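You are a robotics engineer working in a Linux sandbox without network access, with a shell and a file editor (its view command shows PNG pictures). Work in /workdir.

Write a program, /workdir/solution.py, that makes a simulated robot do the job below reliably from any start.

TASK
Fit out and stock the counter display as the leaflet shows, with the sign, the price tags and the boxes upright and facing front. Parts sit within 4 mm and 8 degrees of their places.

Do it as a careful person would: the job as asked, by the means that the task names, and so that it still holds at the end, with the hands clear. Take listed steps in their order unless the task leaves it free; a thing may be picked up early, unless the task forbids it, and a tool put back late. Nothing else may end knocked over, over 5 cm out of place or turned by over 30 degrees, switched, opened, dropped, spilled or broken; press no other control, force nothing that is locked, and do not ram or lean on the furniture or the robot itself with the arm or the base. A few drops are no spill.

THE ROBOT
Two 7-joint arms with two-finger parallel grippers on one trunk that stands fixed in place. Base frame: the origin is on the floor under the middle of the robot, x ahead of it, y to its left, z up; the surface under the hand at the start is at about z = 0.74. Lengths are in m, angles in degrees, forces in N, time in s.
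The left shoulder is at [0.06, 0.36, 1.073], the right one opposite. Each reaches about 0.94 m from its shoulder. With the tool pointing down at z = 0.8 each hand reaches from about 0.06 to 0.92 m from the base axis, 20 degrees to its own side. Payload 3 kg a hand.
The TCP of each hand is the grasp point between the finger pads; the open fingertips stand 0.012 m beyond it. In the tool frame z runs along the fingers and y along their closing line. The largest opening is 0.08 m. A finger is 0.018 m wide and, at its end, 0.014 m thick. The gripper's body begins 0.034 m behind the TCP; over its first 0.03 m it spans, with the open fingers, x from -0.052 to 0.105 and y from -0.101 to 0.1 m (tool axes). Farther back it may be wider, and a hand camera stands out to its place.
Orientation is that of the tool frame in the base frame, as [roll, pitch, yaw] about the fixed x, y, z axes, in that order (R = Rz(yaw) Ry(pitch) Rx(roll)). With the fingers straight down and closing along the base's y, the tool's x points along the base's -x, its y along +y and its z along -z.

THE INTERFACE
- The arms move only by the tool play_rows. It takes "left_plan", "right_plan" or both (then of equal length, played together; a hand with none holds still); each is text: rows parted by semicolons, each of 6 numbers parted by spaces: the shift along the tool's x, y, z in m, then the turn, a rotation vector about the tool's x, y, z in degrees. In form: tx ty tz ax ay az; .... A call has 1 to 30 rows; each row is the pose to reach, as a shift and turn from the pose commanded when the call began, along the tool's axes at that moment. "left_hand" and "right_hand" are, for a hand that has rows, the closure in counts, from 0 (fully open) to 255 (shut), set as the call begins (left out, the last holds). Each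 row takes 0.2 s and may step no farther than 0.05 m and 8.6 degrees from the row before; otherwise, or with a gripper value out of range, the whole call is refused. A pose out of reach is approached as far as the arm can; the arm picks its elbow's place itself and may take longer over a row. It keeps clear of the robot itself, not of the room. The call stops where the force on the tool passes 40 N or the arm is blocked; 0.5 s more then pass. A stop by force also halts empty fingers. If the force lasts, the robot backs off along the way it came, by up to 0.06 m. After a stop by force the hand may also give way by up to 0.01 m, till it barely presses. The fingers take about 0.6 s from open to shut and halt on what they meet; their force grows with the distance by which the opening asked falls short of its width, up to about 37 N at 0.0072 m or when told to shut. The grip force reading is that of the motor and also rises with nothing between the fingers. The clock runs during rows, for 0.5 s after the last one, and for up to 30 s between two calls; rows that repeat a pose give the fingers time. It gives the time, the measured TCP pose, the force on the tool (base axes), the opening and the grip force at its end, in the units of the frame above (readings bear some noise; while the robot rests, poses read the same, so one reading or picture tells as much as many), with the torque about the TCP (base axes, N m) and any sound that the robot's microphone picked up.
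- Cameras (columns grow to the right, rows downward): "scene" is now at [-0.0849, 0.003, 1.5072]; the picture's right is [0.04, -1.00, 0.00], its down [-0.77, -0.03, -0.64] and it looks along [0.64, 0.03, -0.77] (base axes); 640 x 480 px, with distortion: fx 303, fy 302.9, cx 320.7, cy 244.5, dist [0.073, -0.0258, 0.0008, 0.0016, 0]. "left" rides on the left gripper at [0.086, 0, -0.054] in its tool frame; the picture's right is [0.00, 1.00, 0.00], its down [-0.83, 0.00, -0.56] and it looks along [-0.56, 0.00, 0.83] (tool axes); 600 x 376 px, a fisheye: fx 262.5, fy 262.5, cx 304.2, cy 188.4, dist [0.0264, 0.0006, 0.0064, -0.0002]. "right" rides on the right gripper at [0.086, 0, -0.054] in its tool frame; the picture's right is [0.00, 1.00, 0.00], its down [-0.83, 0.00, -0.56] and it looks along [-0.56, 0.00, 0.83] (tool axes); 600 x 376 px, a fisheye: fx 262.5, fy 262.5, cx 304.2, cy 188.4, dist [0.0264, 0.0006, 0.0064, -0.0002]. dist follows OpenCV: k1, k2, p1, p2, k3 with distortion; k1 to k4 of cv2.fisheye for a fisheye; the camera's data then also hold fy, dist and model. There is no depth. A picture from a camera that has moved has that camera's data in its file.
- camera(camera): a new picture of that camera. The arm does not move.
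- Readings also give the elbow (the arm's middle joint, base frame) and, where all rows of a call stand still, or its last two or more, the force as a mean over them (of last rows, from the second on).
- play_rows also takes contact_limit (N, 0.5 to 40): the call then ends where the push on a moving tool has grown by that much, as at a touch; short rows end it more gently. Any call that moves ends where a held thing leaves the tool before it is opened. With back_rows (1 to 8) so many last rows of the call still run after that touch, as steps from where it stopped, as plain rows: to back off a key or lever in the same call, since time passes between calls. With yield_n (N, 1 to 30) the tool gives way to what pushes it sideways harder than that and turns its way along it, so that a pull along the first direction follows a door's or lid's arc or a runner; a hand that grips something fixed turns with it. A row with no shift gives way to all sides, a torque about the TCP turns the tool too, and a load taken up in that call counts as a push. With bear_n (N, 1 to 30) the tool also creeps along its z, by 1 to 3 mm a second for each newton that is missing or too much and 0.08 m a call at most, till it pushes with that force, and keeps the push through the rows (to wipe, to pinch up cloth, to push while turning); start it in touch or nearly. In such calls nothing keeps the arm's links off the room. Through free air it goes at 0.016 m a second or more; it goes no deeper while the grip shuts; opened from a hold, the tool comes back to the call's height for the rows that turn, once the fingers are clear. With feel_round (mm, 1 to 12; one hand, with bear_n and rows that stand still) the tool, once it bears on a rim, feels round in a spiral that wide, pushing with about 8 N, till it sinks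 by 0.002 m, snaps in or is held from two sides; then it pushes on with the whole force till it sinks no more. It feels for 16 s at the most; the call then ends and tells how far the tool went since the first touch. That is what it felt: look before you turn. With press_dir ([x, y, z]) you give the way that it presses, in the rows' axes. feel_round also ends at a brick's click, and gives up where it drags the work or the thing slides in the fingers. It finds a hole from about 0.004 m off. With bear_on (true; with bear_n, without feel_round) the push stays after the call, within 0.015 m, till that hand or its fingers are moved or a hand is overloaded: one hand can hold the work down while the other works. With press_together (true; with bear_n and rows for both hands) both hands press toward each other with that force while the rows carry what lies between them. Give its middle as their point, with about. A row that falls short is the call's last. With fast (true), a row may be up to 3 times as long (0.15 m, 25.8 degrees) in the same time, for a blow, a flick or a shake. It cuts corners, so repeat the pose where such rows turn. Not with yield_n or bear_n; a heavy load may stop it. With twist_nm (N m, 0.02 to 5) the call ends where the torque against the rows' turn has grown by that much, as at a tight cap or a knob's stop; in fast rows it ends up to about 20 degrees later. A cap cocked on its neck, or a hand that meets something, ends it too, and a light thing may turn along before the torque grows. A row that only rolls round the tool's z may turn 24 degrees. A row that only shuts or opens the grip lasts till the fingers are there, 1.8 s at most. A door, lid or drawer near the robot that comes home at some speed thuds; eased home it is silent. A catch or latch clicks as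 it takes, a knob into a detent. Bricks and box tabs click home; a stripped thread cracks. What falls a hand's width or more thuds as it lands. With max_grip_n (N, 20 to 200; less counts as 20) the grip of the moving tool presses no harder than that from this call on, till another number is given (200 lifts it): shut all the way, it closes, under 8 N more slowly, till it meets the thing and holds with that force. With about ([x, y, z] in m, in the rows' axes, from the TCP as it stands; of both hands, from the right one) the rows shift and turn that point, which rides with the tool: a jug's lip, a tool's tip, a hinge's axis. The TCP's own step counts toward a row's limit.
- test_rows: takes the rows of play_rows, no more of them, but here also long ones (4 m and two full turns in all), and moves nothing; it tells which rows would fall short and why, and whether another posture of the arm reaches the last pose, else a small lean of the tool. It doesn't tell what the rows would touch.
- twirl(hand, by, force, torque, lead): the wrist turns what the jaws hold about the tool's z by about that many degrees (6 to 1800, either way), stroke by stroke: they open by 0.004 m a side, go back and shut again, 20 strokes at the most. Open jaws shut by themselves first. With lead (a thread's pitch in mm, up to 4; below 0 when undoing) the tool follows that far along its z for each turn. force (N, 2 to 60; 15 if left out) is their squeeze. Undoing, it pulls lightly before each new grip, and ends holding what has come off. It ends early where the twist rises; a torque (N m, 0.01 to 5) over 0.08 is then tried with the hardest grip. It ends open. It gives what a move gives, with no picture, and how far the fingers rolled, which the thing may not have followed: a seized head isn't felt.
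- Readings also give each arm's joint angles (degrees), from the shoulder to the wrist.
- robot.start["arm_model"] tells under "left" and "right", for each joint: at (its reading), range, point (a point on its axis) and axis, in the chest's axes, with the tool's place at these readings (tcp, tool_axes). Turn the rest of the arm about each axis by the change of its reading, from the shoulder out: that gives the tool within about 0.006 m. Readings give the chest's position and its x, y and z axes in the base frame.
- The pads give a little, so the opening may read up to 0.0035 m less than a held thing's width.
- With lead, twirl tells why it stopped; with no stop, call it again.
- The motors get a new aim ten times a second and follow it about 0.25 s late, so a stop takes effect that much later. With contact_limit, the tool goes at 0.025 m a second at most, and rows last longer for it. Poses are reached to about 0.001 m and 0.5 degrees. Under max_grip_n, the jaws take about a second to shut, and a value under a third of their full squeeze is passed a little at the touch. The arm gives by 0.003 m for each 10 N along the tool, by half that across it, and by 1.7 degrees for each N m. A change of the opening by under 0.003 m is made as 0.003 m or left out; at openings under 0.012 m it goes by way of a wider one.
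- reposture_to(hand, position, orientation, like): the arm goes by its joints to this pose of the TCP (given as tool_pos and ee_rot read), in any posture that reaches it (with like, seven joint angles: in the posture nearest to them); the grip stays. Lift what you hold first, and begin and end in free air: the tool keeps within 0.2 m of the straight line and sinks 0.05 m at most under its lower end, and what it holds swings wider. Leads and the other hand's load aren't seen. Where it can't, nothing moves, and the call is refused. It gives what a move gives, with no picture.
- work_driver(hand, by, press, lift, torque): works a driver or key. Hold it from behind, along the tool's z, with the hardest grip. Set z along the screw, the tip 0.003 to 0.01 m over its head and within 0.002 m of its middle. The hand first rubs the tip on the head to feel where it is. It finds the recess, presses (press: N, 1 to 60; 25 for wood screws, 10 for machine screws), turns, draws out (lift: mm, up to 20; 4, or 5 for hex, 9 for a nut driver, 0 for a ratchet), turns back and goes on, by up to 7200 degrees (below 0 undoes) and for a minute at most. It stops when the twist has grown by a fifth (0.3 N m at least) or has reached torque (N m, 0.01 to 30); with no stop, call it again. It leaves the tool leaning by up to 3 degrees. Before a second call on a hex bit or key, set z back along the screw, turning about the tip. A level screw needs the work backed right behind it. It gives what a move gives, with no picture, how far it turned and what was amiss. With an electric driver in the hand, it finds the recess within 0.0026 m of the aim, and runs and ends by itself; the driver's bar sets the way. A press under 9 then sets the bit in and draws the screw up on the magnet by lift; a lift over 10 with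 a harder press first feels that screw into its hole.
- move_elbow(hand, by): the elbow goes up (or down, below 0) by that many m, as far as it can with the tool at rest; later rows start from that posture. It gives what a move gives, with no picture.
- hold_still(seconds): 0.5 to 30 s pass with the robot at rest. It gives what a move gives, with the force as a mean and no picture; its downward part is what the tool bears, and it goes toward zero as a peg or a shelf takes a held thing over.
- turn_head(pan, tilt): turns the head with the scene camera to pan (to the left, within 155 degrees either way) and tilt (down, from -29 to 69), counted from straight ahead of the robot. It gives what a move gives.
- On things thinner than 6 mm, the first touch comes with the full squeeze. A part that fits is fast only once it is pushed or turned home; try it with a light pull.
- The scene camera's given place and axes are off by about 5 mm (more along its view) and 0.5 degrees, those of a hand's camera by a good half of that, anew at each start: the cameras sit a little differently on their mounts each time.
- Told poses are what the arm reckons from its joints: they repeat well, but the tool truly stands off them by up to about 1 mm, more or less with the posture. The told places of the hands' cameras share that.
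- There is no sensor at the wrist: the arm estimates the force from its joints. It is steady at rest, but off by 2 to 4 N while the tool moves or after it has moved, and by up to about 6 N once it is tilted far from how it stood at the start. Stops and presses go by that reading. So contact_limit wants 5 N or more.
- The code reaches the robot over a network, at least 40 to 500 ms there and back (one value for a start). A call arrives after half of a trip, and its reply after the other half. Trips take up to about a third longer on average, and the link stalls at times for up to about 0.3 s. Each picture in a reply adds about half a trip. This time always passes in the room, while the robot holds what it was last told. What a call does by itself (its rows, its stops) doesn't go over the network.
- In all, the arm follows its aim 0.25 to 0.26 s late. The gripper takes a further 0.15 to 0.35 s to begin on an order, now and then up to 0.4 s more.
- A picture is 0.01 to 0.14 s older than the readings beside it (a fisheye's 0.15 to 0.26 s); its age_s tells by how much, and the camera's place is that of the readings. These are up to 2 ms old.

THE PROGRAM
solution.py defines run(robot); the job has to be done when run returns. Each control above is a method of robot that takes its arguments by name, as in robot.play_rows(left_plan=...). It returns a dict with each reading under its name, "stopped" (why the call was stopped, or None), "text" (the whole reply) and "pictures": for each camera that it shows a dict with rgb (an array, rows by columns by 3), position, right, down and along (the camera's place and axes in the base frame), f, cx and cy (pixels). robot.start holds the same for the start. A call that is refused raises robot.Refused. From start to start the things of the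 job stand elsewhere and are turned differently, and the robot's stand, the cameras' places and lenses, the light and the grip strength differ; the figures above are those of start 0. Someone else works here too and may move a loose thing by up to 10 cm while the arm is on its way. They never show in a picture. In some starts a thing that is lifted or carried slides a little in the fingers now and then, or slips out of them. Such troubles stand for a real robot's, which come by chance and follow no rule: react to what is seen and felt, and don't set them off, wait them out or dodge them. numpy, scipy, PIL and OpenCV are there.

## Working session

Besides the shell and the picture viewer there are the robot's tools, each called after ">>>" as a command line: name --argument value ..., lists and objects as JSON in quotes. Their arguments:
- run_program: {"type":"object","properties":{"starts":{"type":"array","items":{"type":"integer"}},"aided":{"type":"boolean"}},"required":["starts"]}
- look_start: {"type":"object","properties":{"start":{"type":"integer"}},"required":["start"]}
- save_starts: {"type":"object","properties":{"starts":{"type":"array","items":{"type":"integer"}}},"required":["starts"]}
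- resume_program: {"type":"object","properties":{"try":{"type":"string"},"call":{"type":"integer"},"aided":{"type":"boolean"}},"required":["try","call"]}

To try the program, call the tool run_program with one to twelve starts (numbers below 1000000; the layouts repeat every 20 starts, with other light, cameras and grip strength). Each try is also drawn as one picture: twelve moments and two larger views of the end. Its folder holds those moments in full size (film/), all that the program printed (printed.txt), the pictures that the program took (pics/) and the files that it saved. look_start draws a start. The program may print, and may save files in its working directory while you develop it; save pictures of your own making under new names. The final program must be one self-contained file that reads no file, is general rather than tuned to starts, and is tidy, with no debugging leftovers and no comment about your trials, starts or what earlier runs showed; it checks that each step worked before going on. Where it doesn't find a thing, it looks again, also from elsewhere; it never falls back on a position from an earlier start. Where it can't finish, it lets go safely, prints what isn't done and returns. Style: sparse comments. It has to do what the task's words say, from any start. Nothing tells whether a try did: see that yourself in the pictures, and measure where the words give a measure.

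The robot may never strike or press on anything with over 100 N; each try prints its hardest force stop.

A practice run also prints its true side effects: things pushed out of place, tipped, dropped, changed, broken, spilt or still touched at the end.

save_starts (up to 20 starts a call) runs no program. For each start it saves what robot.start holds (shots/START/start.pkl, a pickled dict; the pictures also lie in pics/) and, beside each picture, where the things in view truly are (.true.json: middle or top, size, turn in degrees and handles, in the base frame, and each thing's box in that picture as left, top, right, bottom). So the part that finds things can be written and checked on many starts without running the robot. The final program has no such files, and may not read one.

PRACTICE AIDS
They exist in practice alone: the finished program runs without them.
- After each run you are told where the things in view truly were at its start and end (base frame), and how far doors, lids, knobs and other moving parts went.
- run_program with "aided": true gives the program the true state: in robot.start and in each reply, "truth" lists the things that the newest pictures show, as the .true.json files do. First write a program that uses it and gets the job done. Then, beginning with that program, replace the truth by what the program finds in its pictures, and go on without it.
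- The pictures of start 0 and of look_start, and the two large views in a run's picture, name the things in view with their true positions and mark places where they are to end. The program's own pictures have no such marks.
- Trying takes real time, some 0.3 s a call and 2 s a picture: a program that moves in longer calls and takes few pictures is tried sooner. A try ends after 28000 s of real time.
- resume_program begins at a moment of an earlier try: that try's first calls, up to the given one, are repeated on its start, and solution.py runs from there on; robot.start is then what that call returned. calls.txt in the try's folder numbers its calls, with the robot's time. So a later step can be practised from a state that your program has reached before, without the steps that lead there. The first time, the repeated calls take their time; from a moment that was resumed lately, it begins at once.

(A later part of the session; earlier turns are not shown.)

```bash
cd /workdir && cat src/p1_model.py src/p3_plan.py
```

```text
"""Fits out and stocks the counter display as its leaflet shows."""
from collections import namedtuple
from contextlib import suppress
from itertools import chain, cycle, product

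import cv2
import numpy as np
from numpy.linalg import inv, norm
from scipy.ndimage import gaussian_filter1d, map_coordinates
from scipy.spatial.transform import Rotation

MM = 0.001
DEG = np.pi / 180
TABLE = 0.74
OPEN, SPAN = 0.08, 0.06
HANDS = ('left', 'right')
RANDOM = np.random.default_rng(0)


# ---------------------------------------------------------------- geometry

def frame(p=(0, 0, 0), R=np.eye(3)):
    T = np.eye(4)
    T[:3, :3], T[:3, 3] = R, p
    return T


def frames(p, R):
    T = np.tile(np.eye(4), (len(R), 1, 1))
    T[:, :3, :3], T[:, :3, 3] = R, p
    return T


def turns(axes, degrees):
    return Rotation.from_euler(axes, np.reshape(degrees, (-1, len(axes))), degrees=True).as_matrix()


def shift(x=0, y=0, z=0):
    return frame((x, y, z))


def turn(axis, degrees):
    i = 'xyz'.index(axis)
    j, k = (i + 1) % 3, (i + 2) % 3
    T = np.eye(4)
    T[j, j] = T[k, k] = np.cos(degrees * DEG)
    T[k, j] = np.sin(degrees * DEG)
    T[j, k] = -T[k, j]
    return T


def nudge(d):
    return frame(d[:3], Rotation.from_rotvec(d[3:6]).as_matrix())


def offset(A, B):
    """Shift and rotation vector that lead from pose A to pose B, in A's axes."""
    T = inv(A) @ B
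    return np.r_[T[:3, 3], Rotation.from_matrix(T[:3, :3]).as_rotvec()]


def differ(A, B, mm, degrees):
    d = offset(A, B)
    return norm(d[:3]) > mm * MM or norm(d[3:]) > degrees * DEG


def blend(A, B, t):
    return A @ nudge(offset(A, B) * t)


def apply(T, P):
    return np.asarray(P) @ T[:3, :3].T + T[:3, 3]


def unit(v):
    return v / (norm(v, axis=-1, keepdims=True) + 1e-12)


def heading(T):
    return np.arctan2(T[1, 0], T[0, 0]) / DEG


def level(T):
    return shift(*T[:3, 3]) @ turn('z', heading(T))


DOWN = turn('y', 180)

# A box, or if round a cylinder along its x axis.
Solid = namedtuple('Solid', 'pose half round', defaults=[False])


def block(x0, x1, y0, y1, z0, z1):
    lo, hi = np.array([x0, y0, z0]) * MM, np.array([x1, y1, z1]) * MM
    return Solid(frame((lo + hi) / 2), abs(hi - lo) / 2)


def placed(T, solids):
    return [s._replace(pose=T @ s.pose) for s in solids]


# ---------------------------------------------------------------- the kit
# A thing's x runs along it, its z up, and its printed front faces -y.

Kind = namedtuple('Kind', 'name form colour half')


def kind(name, form, colour, *size):
    return Kind(name, form, colour, tuple(s * MM / 2 for s in size))


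DIVIDER = kind('divider', 'plate', 'blue', 110, 4, 68)
SIGN = kind('sign', 'plate', 'orange', 200, 3, 150)
TAGS = {c: kind(c + ' tag', 'plate', c, 72, 3, 58) for c in ('yellow', 'green', 'white', 'red')}
BOX = kind('box', 'box', 'yellow', 200, 45, 45)
GREEN, RED, SILVER = (kind(c + ' roll', 'roll', c, 198.5, 46, 46) for c in ('green', 'red', 'silver'))
BEVEL = 3.5 * MM


class Thing:
    def __init__(self, kind, pose):
        self.kind, self.pose = kind, pose
        self.overturned = 0  # the turn about x from this pose to a box's true one, if its top is not up

    @property
    def solid(self):
        return Solid(self.pose, np.array(self.kind.half), self.kind.form == 'roll')

    @property
    def on_end(self):
        return abs(self.pose[2, 0]) > 0.99

    @property
    def toppled(self):
        return self.kind.form == 'plate' and abs(self.pose[2, 1]) > np.sin(15 * DEG)


def tilt(pose):
    """By how many degrees a pose is rolled about its x."""
    return np.arctan2(pose[2, 1], pose[2, 2]) / DEG


def flips(kind):
    """The turns about the vertical that leave a thing as good as it was."""
    return (0, 180) if kind.form == 'roll' or kind == DIVIDER else (0,)


def tipped(kind, end, degrees):
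    """The move that tips a thing up about the foot of its end 1 or -1."""
    foot = shift(end * kind.half[0], 0, -kind.half[2])
    return foot @ turn('y', end * degrees) @ inv(foot)


# The display's x runs to the right, its y to the back and its z up from the table; in mm.
LOWER, UPPER = (-73.1, 24.8), (74.8, 85.4)
LOWER_TAGS, UPPER_TAGS, SIGN_SLOT = (-145.7, 9.8), (2.2, 70), (147.3, 85)
BAY = 112.5

HOLDERS = [block(-6.2, 6.2, y - 60, y + 60, z, z + 15) for y, z in (LOWER, UPPER)]
HOLDERS += [block(x - 41, x + 41, y - 5.7, y + 5.7, z, z + 15)
            for x in (-BAY, BAY) for y, z in (LOWER_TAGS, UPPER_TAGS)]
HOLDERS += [block(-105, 105, SIGN_SLOT[0] - 5.6, SIGN_SLOT[0] + 5.6, 85, 114.6)]
BASE = [block(-222, 222, -153.5, 153.5, 0, 9.6)]
TIERS = [block(-222, 222, -140, -4, 10, LOWER[1]), block(-222, 222, -4, 153, 10, 70),
         block(-222, 222, 8.1, 153, 70, UPPER[1])]
WALLS = [block(s * 218.5, s * 222, y - 64, y + 64, z, z + 30) for s in (-1, 1) for y, z in (LOWER, UPPER)]
DISPLAY = HOLDERS + BASE + TIERS + WALLS

LEAFLET = Solid(turn('x', -27.5) @ shift(z=0.15), np.array([0.21, 0.005, 0.15]))

Place = namedtuple('Place', 'name kind pose')


def seat_pose(kind, x, y, foot):
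    return shift(x * MM, y * MM, (foot - 0.8) * MM + kind.half[2])


def leaflet_steps():
    """The places of all parts on the display, in the leaflet's order."""
    steps = []

    def add(name, kind, x, y, foot, yaw=0):
        steps.append(Place(name, kind, seat_pose(kind, x, y, foot) @ turn('z', yaw)))

    def pair(name, kind, x, tier, spread):
        add(name + ', back', kind, x, tier[0] + spread, tier[1])
        add(name + ', front', kind, x, tier[0] - spread, tier[1])

    def top_roll(kind, x, tier):
        add(kind.name + ', top', kind, x, tier[0], tier[1] + 34)

    add('upper divider', DIVIDER, 0, *UPPER, yaw=90)
    add('lower divider', DIVIDER, 0, *LOWER, yaw=90)
    add('sign', SIGN, 0, *SIGN_SLOT)
    for colour, x, row in (('yellow', -BAY, UPPER_TAGS), ('green', BAY, UPPER_TAGS),
                           ('white', -BAY, LOWER_TAGS), ('red', BAY, LOWER_TAGS)):
        add(colour + ' tag', TAGS[colour], x, *row)
    pair('box', BOX, -BAY, UPPER, 30.75)
    pair('top box', BOX, -BAY, (UPPER[0], UPPER[1] + 45), 30.75)
    pair(GREEN.name, GREEN, BAY, UPPER, 31)
    top_roll(GREEN, BAY, UPPER)
    pair(RED.name, RED, BAY, LOWER, 31)
    pair(SILVER.name, SILVER, -BAY, LOWER, 31)
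    top_roll(RED, BAY, LOWER)
    top_roll(SILVER, -BAY, LOWER)
    return steps


# ---------------------------------------------------------------- the hand

CAMERA = frame((0.086, 0, -0.054), np.array([[0, 1, 0], [-0.8264, 0, -0.563], [-0.563, 0, 0.8264]]).T)
PALM = [block(-20, 20, -101, 101, -66, -34), block(-31, 31, -103, 103, -110, -66)]
WRIST = [block(20, 113, -16, 16, -110, -45), block(-53, -20, -16, 16, -85, -45),
         block(-26, 26, -103, 103, -155, -110), block(-26, 26, -46, 46, -260, -110),
         block(-38, 38, -37, 37, -260, -110), block(-46, 46, -26, 26, -260, -110)]


def other(hand):
    return HANDS[1 - HANDS.index(hand)]


def fingers(opening):
    y = opening / MM / 2
    return [block(-w, w, s * y, s * (y + thick), z0, z1) for s in (-1, 1)
            for w, thick, z0, z1 in ((9, 14.5, -7, 12), (9, 17.5, -12, -7), (10, 21, -18, -12), (11, 26, -34, -18))]


def pads(opening):
    y = opening / MM / 2
    return [block(-8.4, 8.6, s * (y - 0.2), s * (y + 8.9), -4.8, 11) for s in (-1, 1)]


def hand_solids(opening):
    return fingers(opening) + PALM + WRIST


# ---------------------------------------------------------------- reach and clearance

RULED_OUT = 40


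class Arm:
    """One arm's kinematics, with the elbow kept up."""

    def __init__(self, start, hand):
        model = start['arm_model'][hand]
        chest = frame(start['chest position'], np.array(start['chest axes']).T)
        self.points = apply(chest, model['point'])
        self.axes = unit(np.array(model['axis']) @ chest[:3, :3].T)
        self.home = chest @ frame(model['tcp'], np.array(model['tool_axes']).T)
        self.zero = np.array(model['at']) * DEG
        self.low, self.high = (np.array(model['range']) + [6, -6]).T * DEG
        self.low[3] = 36 * DEG
        self.low[2] = self.high[2] = 0
        self.neighbour = apply(chest, start['arm_model'][other(hand)]['point'][0])
        self.squeeze = 30

    def forward(self, q):
        T, points, axes = np.tile(np.eye(4), (len(q), 1, 1)), [], []
        for point, axis, angle in zip(self.points, self.axes, (q - self.zero).T):
            points.append(T[:, :3, :3] @ point + T[:, :3, 3])
            axes.append(T[:, :3, :3] @ axis)
            R = Rotation.from_rotvec(np.outer(angle, axis)).as_matrix()
            T = T @ frames(point - R @ point, R)
        return T @ self.home, np.stack(points, 1), np.stack(axes, 1)

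    def bearings(self, T):
        """The direction from the shoulder to the wrist, and the tool's twist from it."""
        wrist = T[:, :3, 3] - 0.207 * T[:, :3, 2] - self.points[0]
        bearing, M = np.arctan2(wrist[:, 1], wrist[:, 0]), T @ DOWN
        return bearing, np.arctan2(M[:, 1, 0] - M[:, 0, 1], M[:, 0, 0] + M[:, 1, 1]) - bearing

    def solve(self, T):
        """Joint angles that come nearest to each pose, and by how much they miss it."""
        (bearing, twist), (_, twist0) = self.bearings(T), self.bearings(self.home[None])
        q = np.tile(np.array([0, 25, 0, 100, 0, 55, 0]) * DEG, (len(T), 1))
        q[:, 0] = self.axes[0, 2] * bearing
        middle = (self.low[6] + self.high[6]) / 2
        q[:, 6] = (self.zero[6] + self.axes[6, 2] * (twist - twist0) - middle + np.pi) % (2 * np.pi) - np.pi + middle
        q = q.clip(self.low, self.high)
        for _ in range(16):
            at, points, axes = self.forward(q)
            swing = Rotation.from_matrix(T[:, :3, :3] @ at[:, :3, :3].transpose(0, 2, 1)).as_rotvec()
            error = np.c_[T[:, :3, 3] - at[:, :3, 3], swing]
            J = np.concatenate([np.cross(axes, at[:, None, :3, 3] - points), axes], 2)
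            free = np.ones(q.shape)
            for _ in range(2):
                K = J * free[..., None]
                step = np.linalg.solve(K @ K.transpose(0, 2, 1) + 3e-4 * np.eye(7), K @ error[..., None])[..., 0]
                free[((q <= self.low) & (step <= 0)) | ((q >= self.high) & (step >= 0))] = 0
            q = (q + step / np.maximum(abs(step).max(1, keepdims=True) / 0.35, 1)).clip(self.low, self.high)
        return q, norm(error * [1, 1, 1, 0.2, 0.2, 0.2], axis=1)

    def strain(self, T):
        """A cost for postures near the end of the arm's reach, the end of a joint's travel or the other arm."""
        q, miss = self.solve(T)
        room = np.minimum(q - self.low, self.high - q)[:, [1, 4, 5, 6]].min(1) / DEG
        cost = 3 * ramp(q[:, 3] / DEG, 65, 36) ** 2 + 3 * ramp(room, 20, 0) ** 2 + 3 * ramp(abs(q[:, 4]) / DEG, 40, 130)
        apart = np.min([norm((T[:, :3, 3] - back * T[:, :3, 2] - self.neighbour)[:, :2], axis=1) for back in (0, 0.2)], 0)
        cost += 3 * ramp(apart, 0.35, 0.27) + RULED_OUT * (apart < 0.27)
        cost += 7 * ramp(q[:, 3] / DEG, 45, 36) + ramp(q[:, 3] / DEG, 150, 168)
        return cost + (miss > 0.7 * MM) * (RULED_OUT + 2 * miss / MM)


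FAN = np.array([[0, np.cos(a), np.sin(a)] for a in np.arange(9, 180, 9) * DEG])


def clearance(poses, solids, obstacles):
    """For each pose, a lower bound of the gap between unrotated solids carried at it and the obstacles."""
    centres, halves = np.array([s.pose[:3, 3] for s in solids]), np.array([s.half for s in solids])
    size = (norm(centres, axis=1) + norm(halves, axis=1)).max()
    gap = np.full(len(poses), 0.1)
    for obstacle in obstacles:
        T = inv(obstacle.pose) @ poses
        R = T[:, :3, :3]
        apart = abs(centres @ R.transpose(0, 2, 1) + T[:, None, :3, 3]) - halves @ abs(R).transpose(0, 2, 1)
        near = (apart - obstacle.half).max(2).min(1) < gap
        near &= norm(np.maximum(abs(T[:, :3, 3]) - obstacle.half, 0), axis=1) < size + gap
        if not near.any():
            continue
        T, R = T[near], R[near]
        own = R.transpose(0, 2, 1)
        fixed = np.r_[np.eye(3), FAN] if obstacle.round else np.eye(3)
        crossed = unit(np.cross(own[:, :, None], np.eye(3)).reshape(-1, 9, 3))
        n = np.concatenate([np.broadcast_to(fixed, (len(T), *fixed.shape)), own, crossed], 1)
        if obstacle.round:
            width = abs(n[..., 0]) * obstacle.half[0] + norm(n[..., 1:], axis=2) * obstacle.half[1]
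        else:
            width = abs(n) @ obstacle.half
        width = width + (norm(n, axis=2) < 0.5)
        m = n @ R
        apart = abs(m @ centres.T + n @ T[:, :3, 3:]) - abs(m) @ halves.T - width[..., None]
        gap[near] = np.minimum(gap[near], apart.max(1).min(1))
    return gap


def raised(T, height):
    return shift(z=height) @ T


# ---------------------------------------------------------------- choosing grasps

# pick and grip: the tool's pose in the thing's frame, taking and setting down; wide and slack: the
# openings for that; release: where the thing is let go, just over its seat if the fingers lack room.
Grasp = namedtuple('Grasp', 'cost hand side thing pick grip release wide slack')


# How far from its middle a roll may be held without swinging down, in mm for each newton of squeeze.
LEVERS = {SILVER: 2.75, GREEN: 3.5, RED: 3.7}


def grip_poses(along, height, side, lean, roll):
    spin = turns('x', roll)
    centres = (spin[:, :, 2] * height[:, None] + np.outer(along, [1, 0, 0])) * MM
    return frames(centres, spin @ turns('y', lean)) @ turn('z', side) @ DOWN


def grasp_bounds(thing, bold):
    """Limits in mm and degrees of: along, height, lean, roll, roll at the pick, drop, miss to the side."""
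    kind = thing.kind
    a, _, c = np.array(kind.half) / MM
    if kind.form == 'roll':
        roll, drop, miss = (55, 32, 19) if bold else (45, 11, 9)
        return np.array([[13 - a, a - 13], [3, 6], [-45, 45], [-roll, roll], [-35, 35], [0, drop], [-miss, miss]])
    height, drop = ([c - 22, c - 8], 0) if kind.form == 'plate' else ([c - 20, c - 3], 22)
    skew = 12 * (kind == BOX and abs(tilt(thing.pose)) > 25)  # the closing jaws square it up
    return np.array([[11 - a, a - 11], height, [-60, 60], [0, 0], [-skew, skew], [0, drop], [0, 0]])


def lift_height(kind):
    """How far a thing must rise to be clear of its holder or cradle."""
    return (42 if kind == SIGN else 27) * MM


def tightness(gap, enough, least):
    """A cost that grows as a gap falls under enough mm, and rules it out under least."""
    gap = gap / MM
    return 4 * np.maximum((enough - gap) / (enough - least), 0) ** 1.5 + (gap < least) * (RULED_OUT + 2 * (least - gap))


def best_opening(tools, openings, obstacles, enough):
    """Of the openings, widest first, the one that leaves the fingers most room, with its cost."""
    costs = np.array([tightness(clearance(tools, fingers(w), obstacles), enough, -1) + 0.3 * k
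                      for k, w in enumerate(openings)])
    return costs.min(0), openings[costs.argmin(0)]


def place_costs(arm, kind, goal, side, X, obstacles):
    along, height, lean, roll, _, drop, miss = X.T
    a, width, c = kind.half[0], 2 * kind.half[1], kind.half[2]
    grips = grip_poses(along, height, side, lean, roll)
    release = np.tile(goal, (len(X), 1, 1))
    release[:, :3, 3] += (np.outer(drop, [0, 0, 1]) + np.outer(miss, goal[:3, 1])) * MM
    tools, bare = release @ grips, grip_poses(along, height, side, lean, 0 * roll)
    end = inv(bare @ CAMERA) @ [a if side else -a, 0, c, 1]
    cost = 2 * (along * MM / a) ** 2 + (lean / 30) ** 2 + abs(lean) / 30 + (roll / 40) ** 2 + abs(roll) / 80
    cost += drop / 30 + 0.1 * abs(height - (4.5 if kind.form == 'roll' else c / MM - 22))
    if kind.form == 'roll':
        cost += np.interp(drop, (0, 11, 24, 32), (0, 1, 4.2, 10)) + np.interp(abs(miss), (0, 9, 19), (0, 1.1, 4.4))
        cost += RULED_OUT * (abs(miss) > drop)
        cost += 20 * np.maximum(abs(along) / arm.squeeze - LEVERS[kind], 0)
    # On letting go the jaws swing wide for a moment. A roll that they nudge rolls back, a box stays off its place.
    cost += (12 if kind == BOX else 1) * ramp(clearance(tools, fingers(width + 14 * MM), obstacles), 2 * MM, -3 * MM)
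    cost += 2.5 * ramp(np.arctan2(-end[:, 1], end[:, 2]) / DEG, 20, 36)
    cost += tightness(clearance(bare, PALM + WRIST, [Thing(kind, np.eye(4)).solid]), 12, 6)
    cost += tightness(clearance(tools, PALM + WRIST, obstacles), 14, 2.5)
    slacks = width + np.array([14, 9] if kind.form == 'plate' else [10, 6, 2.5]) * MM
    tight, slack = best_opening(tools, slacks, obstacles, 3)
    above = raised(tools, lift_height(kind) + 8 * MM)
    cost += tight + tightness(clearance(above, hand_solids(width), obstacles), 3, 0)
    return cost + np.maximum(arm.strain(tools), arm.strain(above)), grips, release, slack


def pick_costs(arm, thing, side, flip, X, obstacles):
    kind = thing.kind
    picks = turn('z', flip) @ grip_poses(X[:, 0], X[:, 1], side, X[:, 2], X[:, 4])
    tools = thing.pose @ picks
    wides = 2 * kind.half[1] + np.array([26, 16] if kind.form == 'plate' else [26, 16, 10, 6, 3]) * MM
    cost, wide = best_opening(tools, wides, obstacles, 6)
    cost += tightness(clearance(tools, PALM + WRIST, obstacles), 14, 2.5) + abs(X[:, 4]) / 30
    cost += 2 * norm(tools[:, :2, 3] - arm.points[0, :2], axis=1)
    return cost + np.maximum(arm.strain(tools), arm.strain(raised(tools, lift_height(kind) + 8 * MM))), picks, wide


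def search_grasps(arms, things, goal, obstacles, failed, bold):
    """Yields a grasp for each promising hand and side, improved by random search."""
    kind, effort = things[0].kind, 3 if bold else 1
    low, high = grasp_bounds(things[0], bold).T
    around = obstacles(things[0] if len(things) == 1 else None)
    seeds = []
    for (hand, arm), side in product(arms.items(), (0, 180)):
        near = [t for t in things if norm(t.pose[:3, 3] - arm.points[0]) < 1.05]
        if not near:
            continue
        X = RANDOM.uniform(low, high, (effort * (1200 if kind.form == 'roll' else 300), len(low)))
        X[:, 2:] *= RANDOM.choice([0, 1], X[:, 2:].shape, p=[0.35, 0.65])
        X[:, 5] = np.maximum(X[:, 5], abs(X[:, 6]))
        cost, options = place_costs(arm, kind, goal, side, X, around)[0], []
        order = np.argsort(cost)[:40 * effort]
        for thing, flip in product(near, flips(kind)):
            total = cost[order] + pick_costs(arm, thing, side, flip, X[order], obstacles(thing))[0]
            options.append((total.min(), hand, side, thing, flip, X[order[np.argsort(total)[:4 * effort]]]))
        seeds.append(min(options, key=lambda s: s[0]))
    least = min([seed[0] for seed in seeds], default=0)
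    for first, hand, side, thing, flip, X in seeds:
        if least < 5 and first > 1.5 * least + 2 + 3 * len(failed):
            continue
        for size in np.geomspace(0.12, 0.015, 3 + 2 * effort):
            mutants = np.repeat(X, 30, 0)
            mutants += RANDOM.normal(size=mutants.shape) * (RANDOM.random(mutants.shape) < 0.5) * size * (high - low)
            X = np.r_[X, mutants.clip(low, high)]
            cost, grips, release, slack = place_costs(arms[hand], kind, goal, side, X, around)
            more, picks, wide = pick_costs(arms[hand], thing, side, flip, X, obstacles(thing))
            order = np.argsort(cost + more)
            X, k = X[order[:4 * effort]], order[0]
        cost = cost[k] + more[k] + 3 * failed.count((hand, side))
        yield Grasp(cost, hand, side, thing, picks[k], grips[k], release[k], wide[k], slack[k])


def end_grasps(arms, thing, goal, obstacles, failed):
    """Yields grasps that take a toppled tag by its two ends, at a slant from which it can be stood at goal."""
    height, slant, back = RANDOM.uniform((-10, -70, -4), (26, 70, 20), (3000, 3)).T
    edge = grid([0], [0], np.linspace(-1, 1, 59) * thing.kind.half[2] / MM)
    for (hand, arm), side in product(arms.items(), (90, -90)):
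        grips = frames(np.outer(height, [0, 0, MM]), turns('x', slant)) @ turn('z', side) @ DOWN
        grips[:, :3, 3] -= grips[:, :3, 2] * back[:, None] * MM
        on_pad = (abs((edge - grips[:, None, :3, 3]) @ grips[:, :3, :3] - [0, 0, 3.5 * MM])[..., ::2] < 8.5 * MM).all(2).sum(1)
        cost = 8 * ramp(on_pad, 15, 0) + RULED_OUT * (on_pad < 3) + abs(height - 16) / 10 + (slant / 40) ** 2
        for pose in (thing.pose, goal):
            tools = pose @ grips
            cost += tightness(clearance(tools, fingers(OPEN), obstacles), 4, 1)
            cost += tightness(clearance(tools, PALM + WRIST, obstacles + [Thing(thing.kind, pose).solid]), 10, 2.5)
        best = np.argsort(cost)[:200]
        cost = cost[best] + arm.strain(thing.pose @ grips[best]) + arm.strain(goal @ grips[best])
        grip = grips[best[cost.argmin()]]
        yield Grasp(cost.min() + 3 * failed.count((hand, side)), hand, side, thing, grip, grip, goal, OPEN, OPEN)


def choose_grasp(arms, things, goal, obstacles, failed=()):
    """The best way to take one of the things to goal, or None. obstacles(thing) lists all but that thing."""
    found = []
    if things[0].toppled and things[0].kind in TAGS.values():
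        found += end_grasps(arms, things[0], goal, obstacles(things[0]), failed)
    else:
        for bold in (False, True):
            if not any(grasp.cost < 7 for grasp in found):
                found += search_grasps(arms, things, goal, obstacles, failed, bold)
    return min((grasp for grasp in found if grasp.cost < RULED_OUT), key=lambda grasp: grasp.cost, default=None)


def choose_touch(arms, spots, opening, obstacles):
    """A hand and its pose with the fingertips at one of the spots, which are (cost, frame); None if neither gets there."""
    choices = list(product(spots, range(-24, 25, 8), (90, -90)))
    tools = np.array([T @ turn('x', roll) @ shift(z=12 * MM) @ turn('z', side) @ DOWN for (_, T), roll, side in choices])
    cost = np.array([cost + 0.1 * abs(roll) for (cost, _), roll, _ in choices])
    cost += tightness(clearance(tools, PALM + WRIST, obstacles), 14, 4)
    cost += tightness(clearance(tools, fingers(opening), obstacles), 4, 1)
    costs = {hand: cost + arm.strain(tools) for hand, arm in arms.items()}
    hand = min(costs, key=lambda hand: costs[hand].min())
    return (hand, tools[costs[hand].argmin()]) if costs[hand].min() < RULED_OUT else None
```

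```bash
cd /workdir && grep -l -i 'Traceback' runs/*/printed.txt | tail -20; ls runs | tail -5; cat dev/hooks.py | head -120; cat tmp/edit.py
```

```text
runs/032_start105/printed.txt
runs/033_start105/printed.txt
runs/039_start117/printed.txt
052_start242
052_start243
052_start244
052_start245
052_start246


# ================= dev hooks
import pickle, time, traceback
LOG = open('log.txt', 'w'); REC = []; STATE = {'n': 0, 'truth': None, 'pic': None, 'calls': 0}
NAMES = {'sign': 'header sign', 'divider': 'shelf divider', 'box': 'mini cling film box', 'silver roll': 'mini cling film roll', 'red roll': 'snack bag roll'}
def log(*a): LOG.write(' '.join(str(x) for x in a) + '\n'); LOG.flush()
def fmt(v, d=1): return '[' + ' '.join('%.*f' % (d, x) for x in v) + ']'
UN = np.array([MM] * 3 + [DEG] * 3)
def vs_truth(kind, pose):
    name = NAMES.get(kind.name, kind.name.replace(' tag', ' price tag'))
    c = [t for t in STATE['truth'] or [] if t['name'] == name]
    if not c: return ''
    t = min(c, key=lambda t: norm(np.array(t['centre']) - pose[:3, 3])); e = apply(inv(level(pose)), t['centre']) / MM
    if norm(e) > 130: return ''
    return 'true%s y%.0f t%s' % (fmt(e), (t['yaw'] - heading(pose) + 90) % 180 - 90, t['tilt'])
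class Spy:
    def __init__(s, r): s.r = r; s.start = r.start; s.Refused = r.Refused; STATE['truth'] = r.start.get('truth')
    def __getattr__(s, name):
        f = getattr(s.r, name)
        def call(**kw):
            STATE['calls'] += 1
            try: r = f(**kw)
            except s.r.Refused as e: log('REFUSED', name, e); raise
            if r.get('truth'): STATE['truth'] = r['truth']
            if name == 'camera':
                STATE['n'] += 1; p = dict(r['pictures'][kw['camera']]); ok, png = cv2.imencode('.png', p.pop('rgb')); p['png'] = png
                p['state'] = {k: v for k, v in {**(REC[-1][3] if REC else s.start), **r}.items() if k not in ('pictures', 'text', 'arm_model')}; p['camera'] = kw['camera']
                pickle.dump(p, open('p%03d.pkl' % STATE['n'], 'wb'))
            elif name != 'test_rows':
                h = kw.get('hand') or ('left' if 'left_plan' in kw else 'right')
                REC.append((STATE['calls'], name, {k: v for k, v in kw.items()}, {k: v for k, v in r.items() if k != 'pictures'}))
                if name not in ('play_rows', 'turn_head'): log('   #%d' % STATE['calls'], name, h, r.get(h + '_joint angles'))
                if r['stopped'] and 'contact_limit' not in kw: log('   #%d STOP' % STATE['calls'], r['stopped'][:250])
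                extra = [l for l in r['text'].split('\n') if 'sound' in l.lower() or 'heard' in l.lower()]
                if extra: log('   #%d' % STATE['calls'], extra)
            return r
        return call
EV = []
def dev(what, room, *a):
    b = room.body; n = STATE['n']; ev = dict(what=what, pic=n, call=STATE['calls'], mounts=dict(b.mounts), whites=dict(b.whites), display=room.display,
        things=[(t.kind.name, t.pose.copy()) for t in room.things], truth=STATE['truth'])
    for x in a:
        if isinstance(x, Thing): ev['kind'] = x.kind.name; ev['pose'] = x.pose.copy(); ev['index'] = room.things.index(x) if x in room.things else None
        elif isinstance(x, Fit): ev['fit'] = tuple(x)
        elif isinstance(x, np.ndarray) and x.shape == (4, 4): ev['grip'] = x.copy()
    if what == 'measure' and room.on_display(a[1].pose): what = ev['what'] = 'post'
    elif what == 'measure': what = ev['what'] = 'pre'
    EV.append(ev); pre = '  %s p%d #%d' % (what, n, STATE['calls'])
    if what == 'calibrated':
        t = [t for t in STATE['truth'] or [] if t['name'] == 'counter display']
        log(pre, '%.2f' % a[0].support, fmt(a[0].pose[:3, 3] / MM), '%.1f' % heading(a[0].pose), t and (t[0]['centre'], t[0]['yaw']))
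    elif what == 'survey': log(pre, len(room.things), '; '.join(t.kind.name[:3] + vs_truth(t.kind, t.pose)[4:-3] for t in room.things))
    elif what == 'grasp':
        g = a[1]; z = g.grip[:3, 2]; ev['grasp'] = tuple(g._replace(thing=room.things.index(g.thing))); ev['place'] = a[0].name
        log('%s: %s c%.1f s%.0f cam%+d ln%.0f rl%.0f rel%s t=%.0f' % (a[0].name, g.hand[0], g.cost, g.grip[0, 3] / MM, np.sign(g.grip[0, 0]), np.arcsin(z[0]) / DEG, np.arctan2(z[1], -z[2]) / DEG, fmt(offset(room.display @ a[0].pose, g.release)[1:3] / MM, 0), b.reading['t']))
    elif what in ('pre', 'post', 'again', 'near', 'shown', 'hunt'):
        v, t, f = a; log(pre, 'sup%.2f' % f.support, fmt(offset(t.pose, f.pose) / UN), 'e%.2f' % f.ends, vs_truth(t.kind, f.pose), *['th%.0f n%d' % (np.arctan2(f.pose[2, 1], f.pose[2, 2]) / DEG, f.count)] * bool(t.kind.form == 'plate' and (t.toppled or what in ('hunt', 'shown'))))
    elif what in ('gripped', 'watch'):
        v, t, g = a[:3]; h = v.hand; T = b.tool(h) @ inv(g)
        if what == 'gripped': STATE['g0'] = g.copy()
        log(pre, 'op%.1f' % (b.opening(h) / MM), 'F' + fmt(b.reading[h + '_ft_force']), vs_truth(t.kind, T), 'd' + fmt(offset(inv(STATE['g0']), inv(g)) / UN))
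    elif what == 'slide': log(pre, 'm%.2f' % a[1], fmt((offset(np.eye(4), a[0]) / UN)[[0, 2, 4]]))
    elif what == 'sight': log(pre, 'sup%.2f/%d' % (a[0].support, a[0].count), fmt((offset(room.display, a[0].pose) / UN)[[0, 1, 2, 5]]))
    elif what == 'down': log(pre, 'short%.1f' % (a[2] / MM), 'F' + fmt(b.reading[a[0] + '_ft_force']), (b.reading['stopped'] or '')[:30], 'q' + fmt(b.reading[a[0] + '_joint angles'], 0))
    elif what == 'note': log(pre, *[x for x in a if isinstance(x, (str, int, float))])
def final(spy):
    if not STATE['truth']: return
    spy.turn_head(pan=0, tilt=50); spy.camera(camera='scene'); TT = STATE['truth']; D = EV[-1]['display'].copy(); worst = []
    td = [t for t in TT if t['name'] == 'counter display']
    if td: D[:2, 3] = td[0]['centre'][:2]
    for p in leaflet_steps():
        name = NAMES.get(p.kind.name, p.kind.name.replace(' tag', ' price tag')); S = D @ p.pose; c = [t for t in TT if t['name'] == name]
        if p.kind == GREEN: continue
        e = min([apply(inv(S), t['centre']) / MM for t in c] or [np.full(3, 99.)], key=norm); worst.append((norm(e), p.name, fmt(e)))
    worst.sort(reverse=True); log('FINAL', sum(w[0] > 30 for w in worst), 'unseen;', '; '.join('%s %s' % w[1:] for w in [w for w in worst if w[0] < 30][:2]))
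_run = run
def run(robot):
    t0 = time.time()
    try: spy = Spy(robot); _run(spy); final(spy)
    except Exception: log(traceback.format_exc()); print(traceback.format_exc()[-600:])
    pickle.dump((EV, REC), open('ev.pkl', 'wb')); log('real %.0f s cpu %.0f' % (time.time() - t0, time.process_time()))
def sub(f, a, b):
    s = open(f).read()
    assert s.count(a) == 1, (f, a, s.count(a))
    open(f, 'w').write(s.replace(a, b))
def between(f, a, b, new):
    s = open(f).read()
    i = s.index(a); j = s.index(b, i) if b else len(s)
    open(f, 'w').write(s[:i] + new + s[j:])
P1,P2,P3,P4,P5,P6=['/workdir/src/'+n for n in 'p1_model.py p2_vision.py p3_plan.py p4_body.py p5_room.py p6_job.py'.split()]
```

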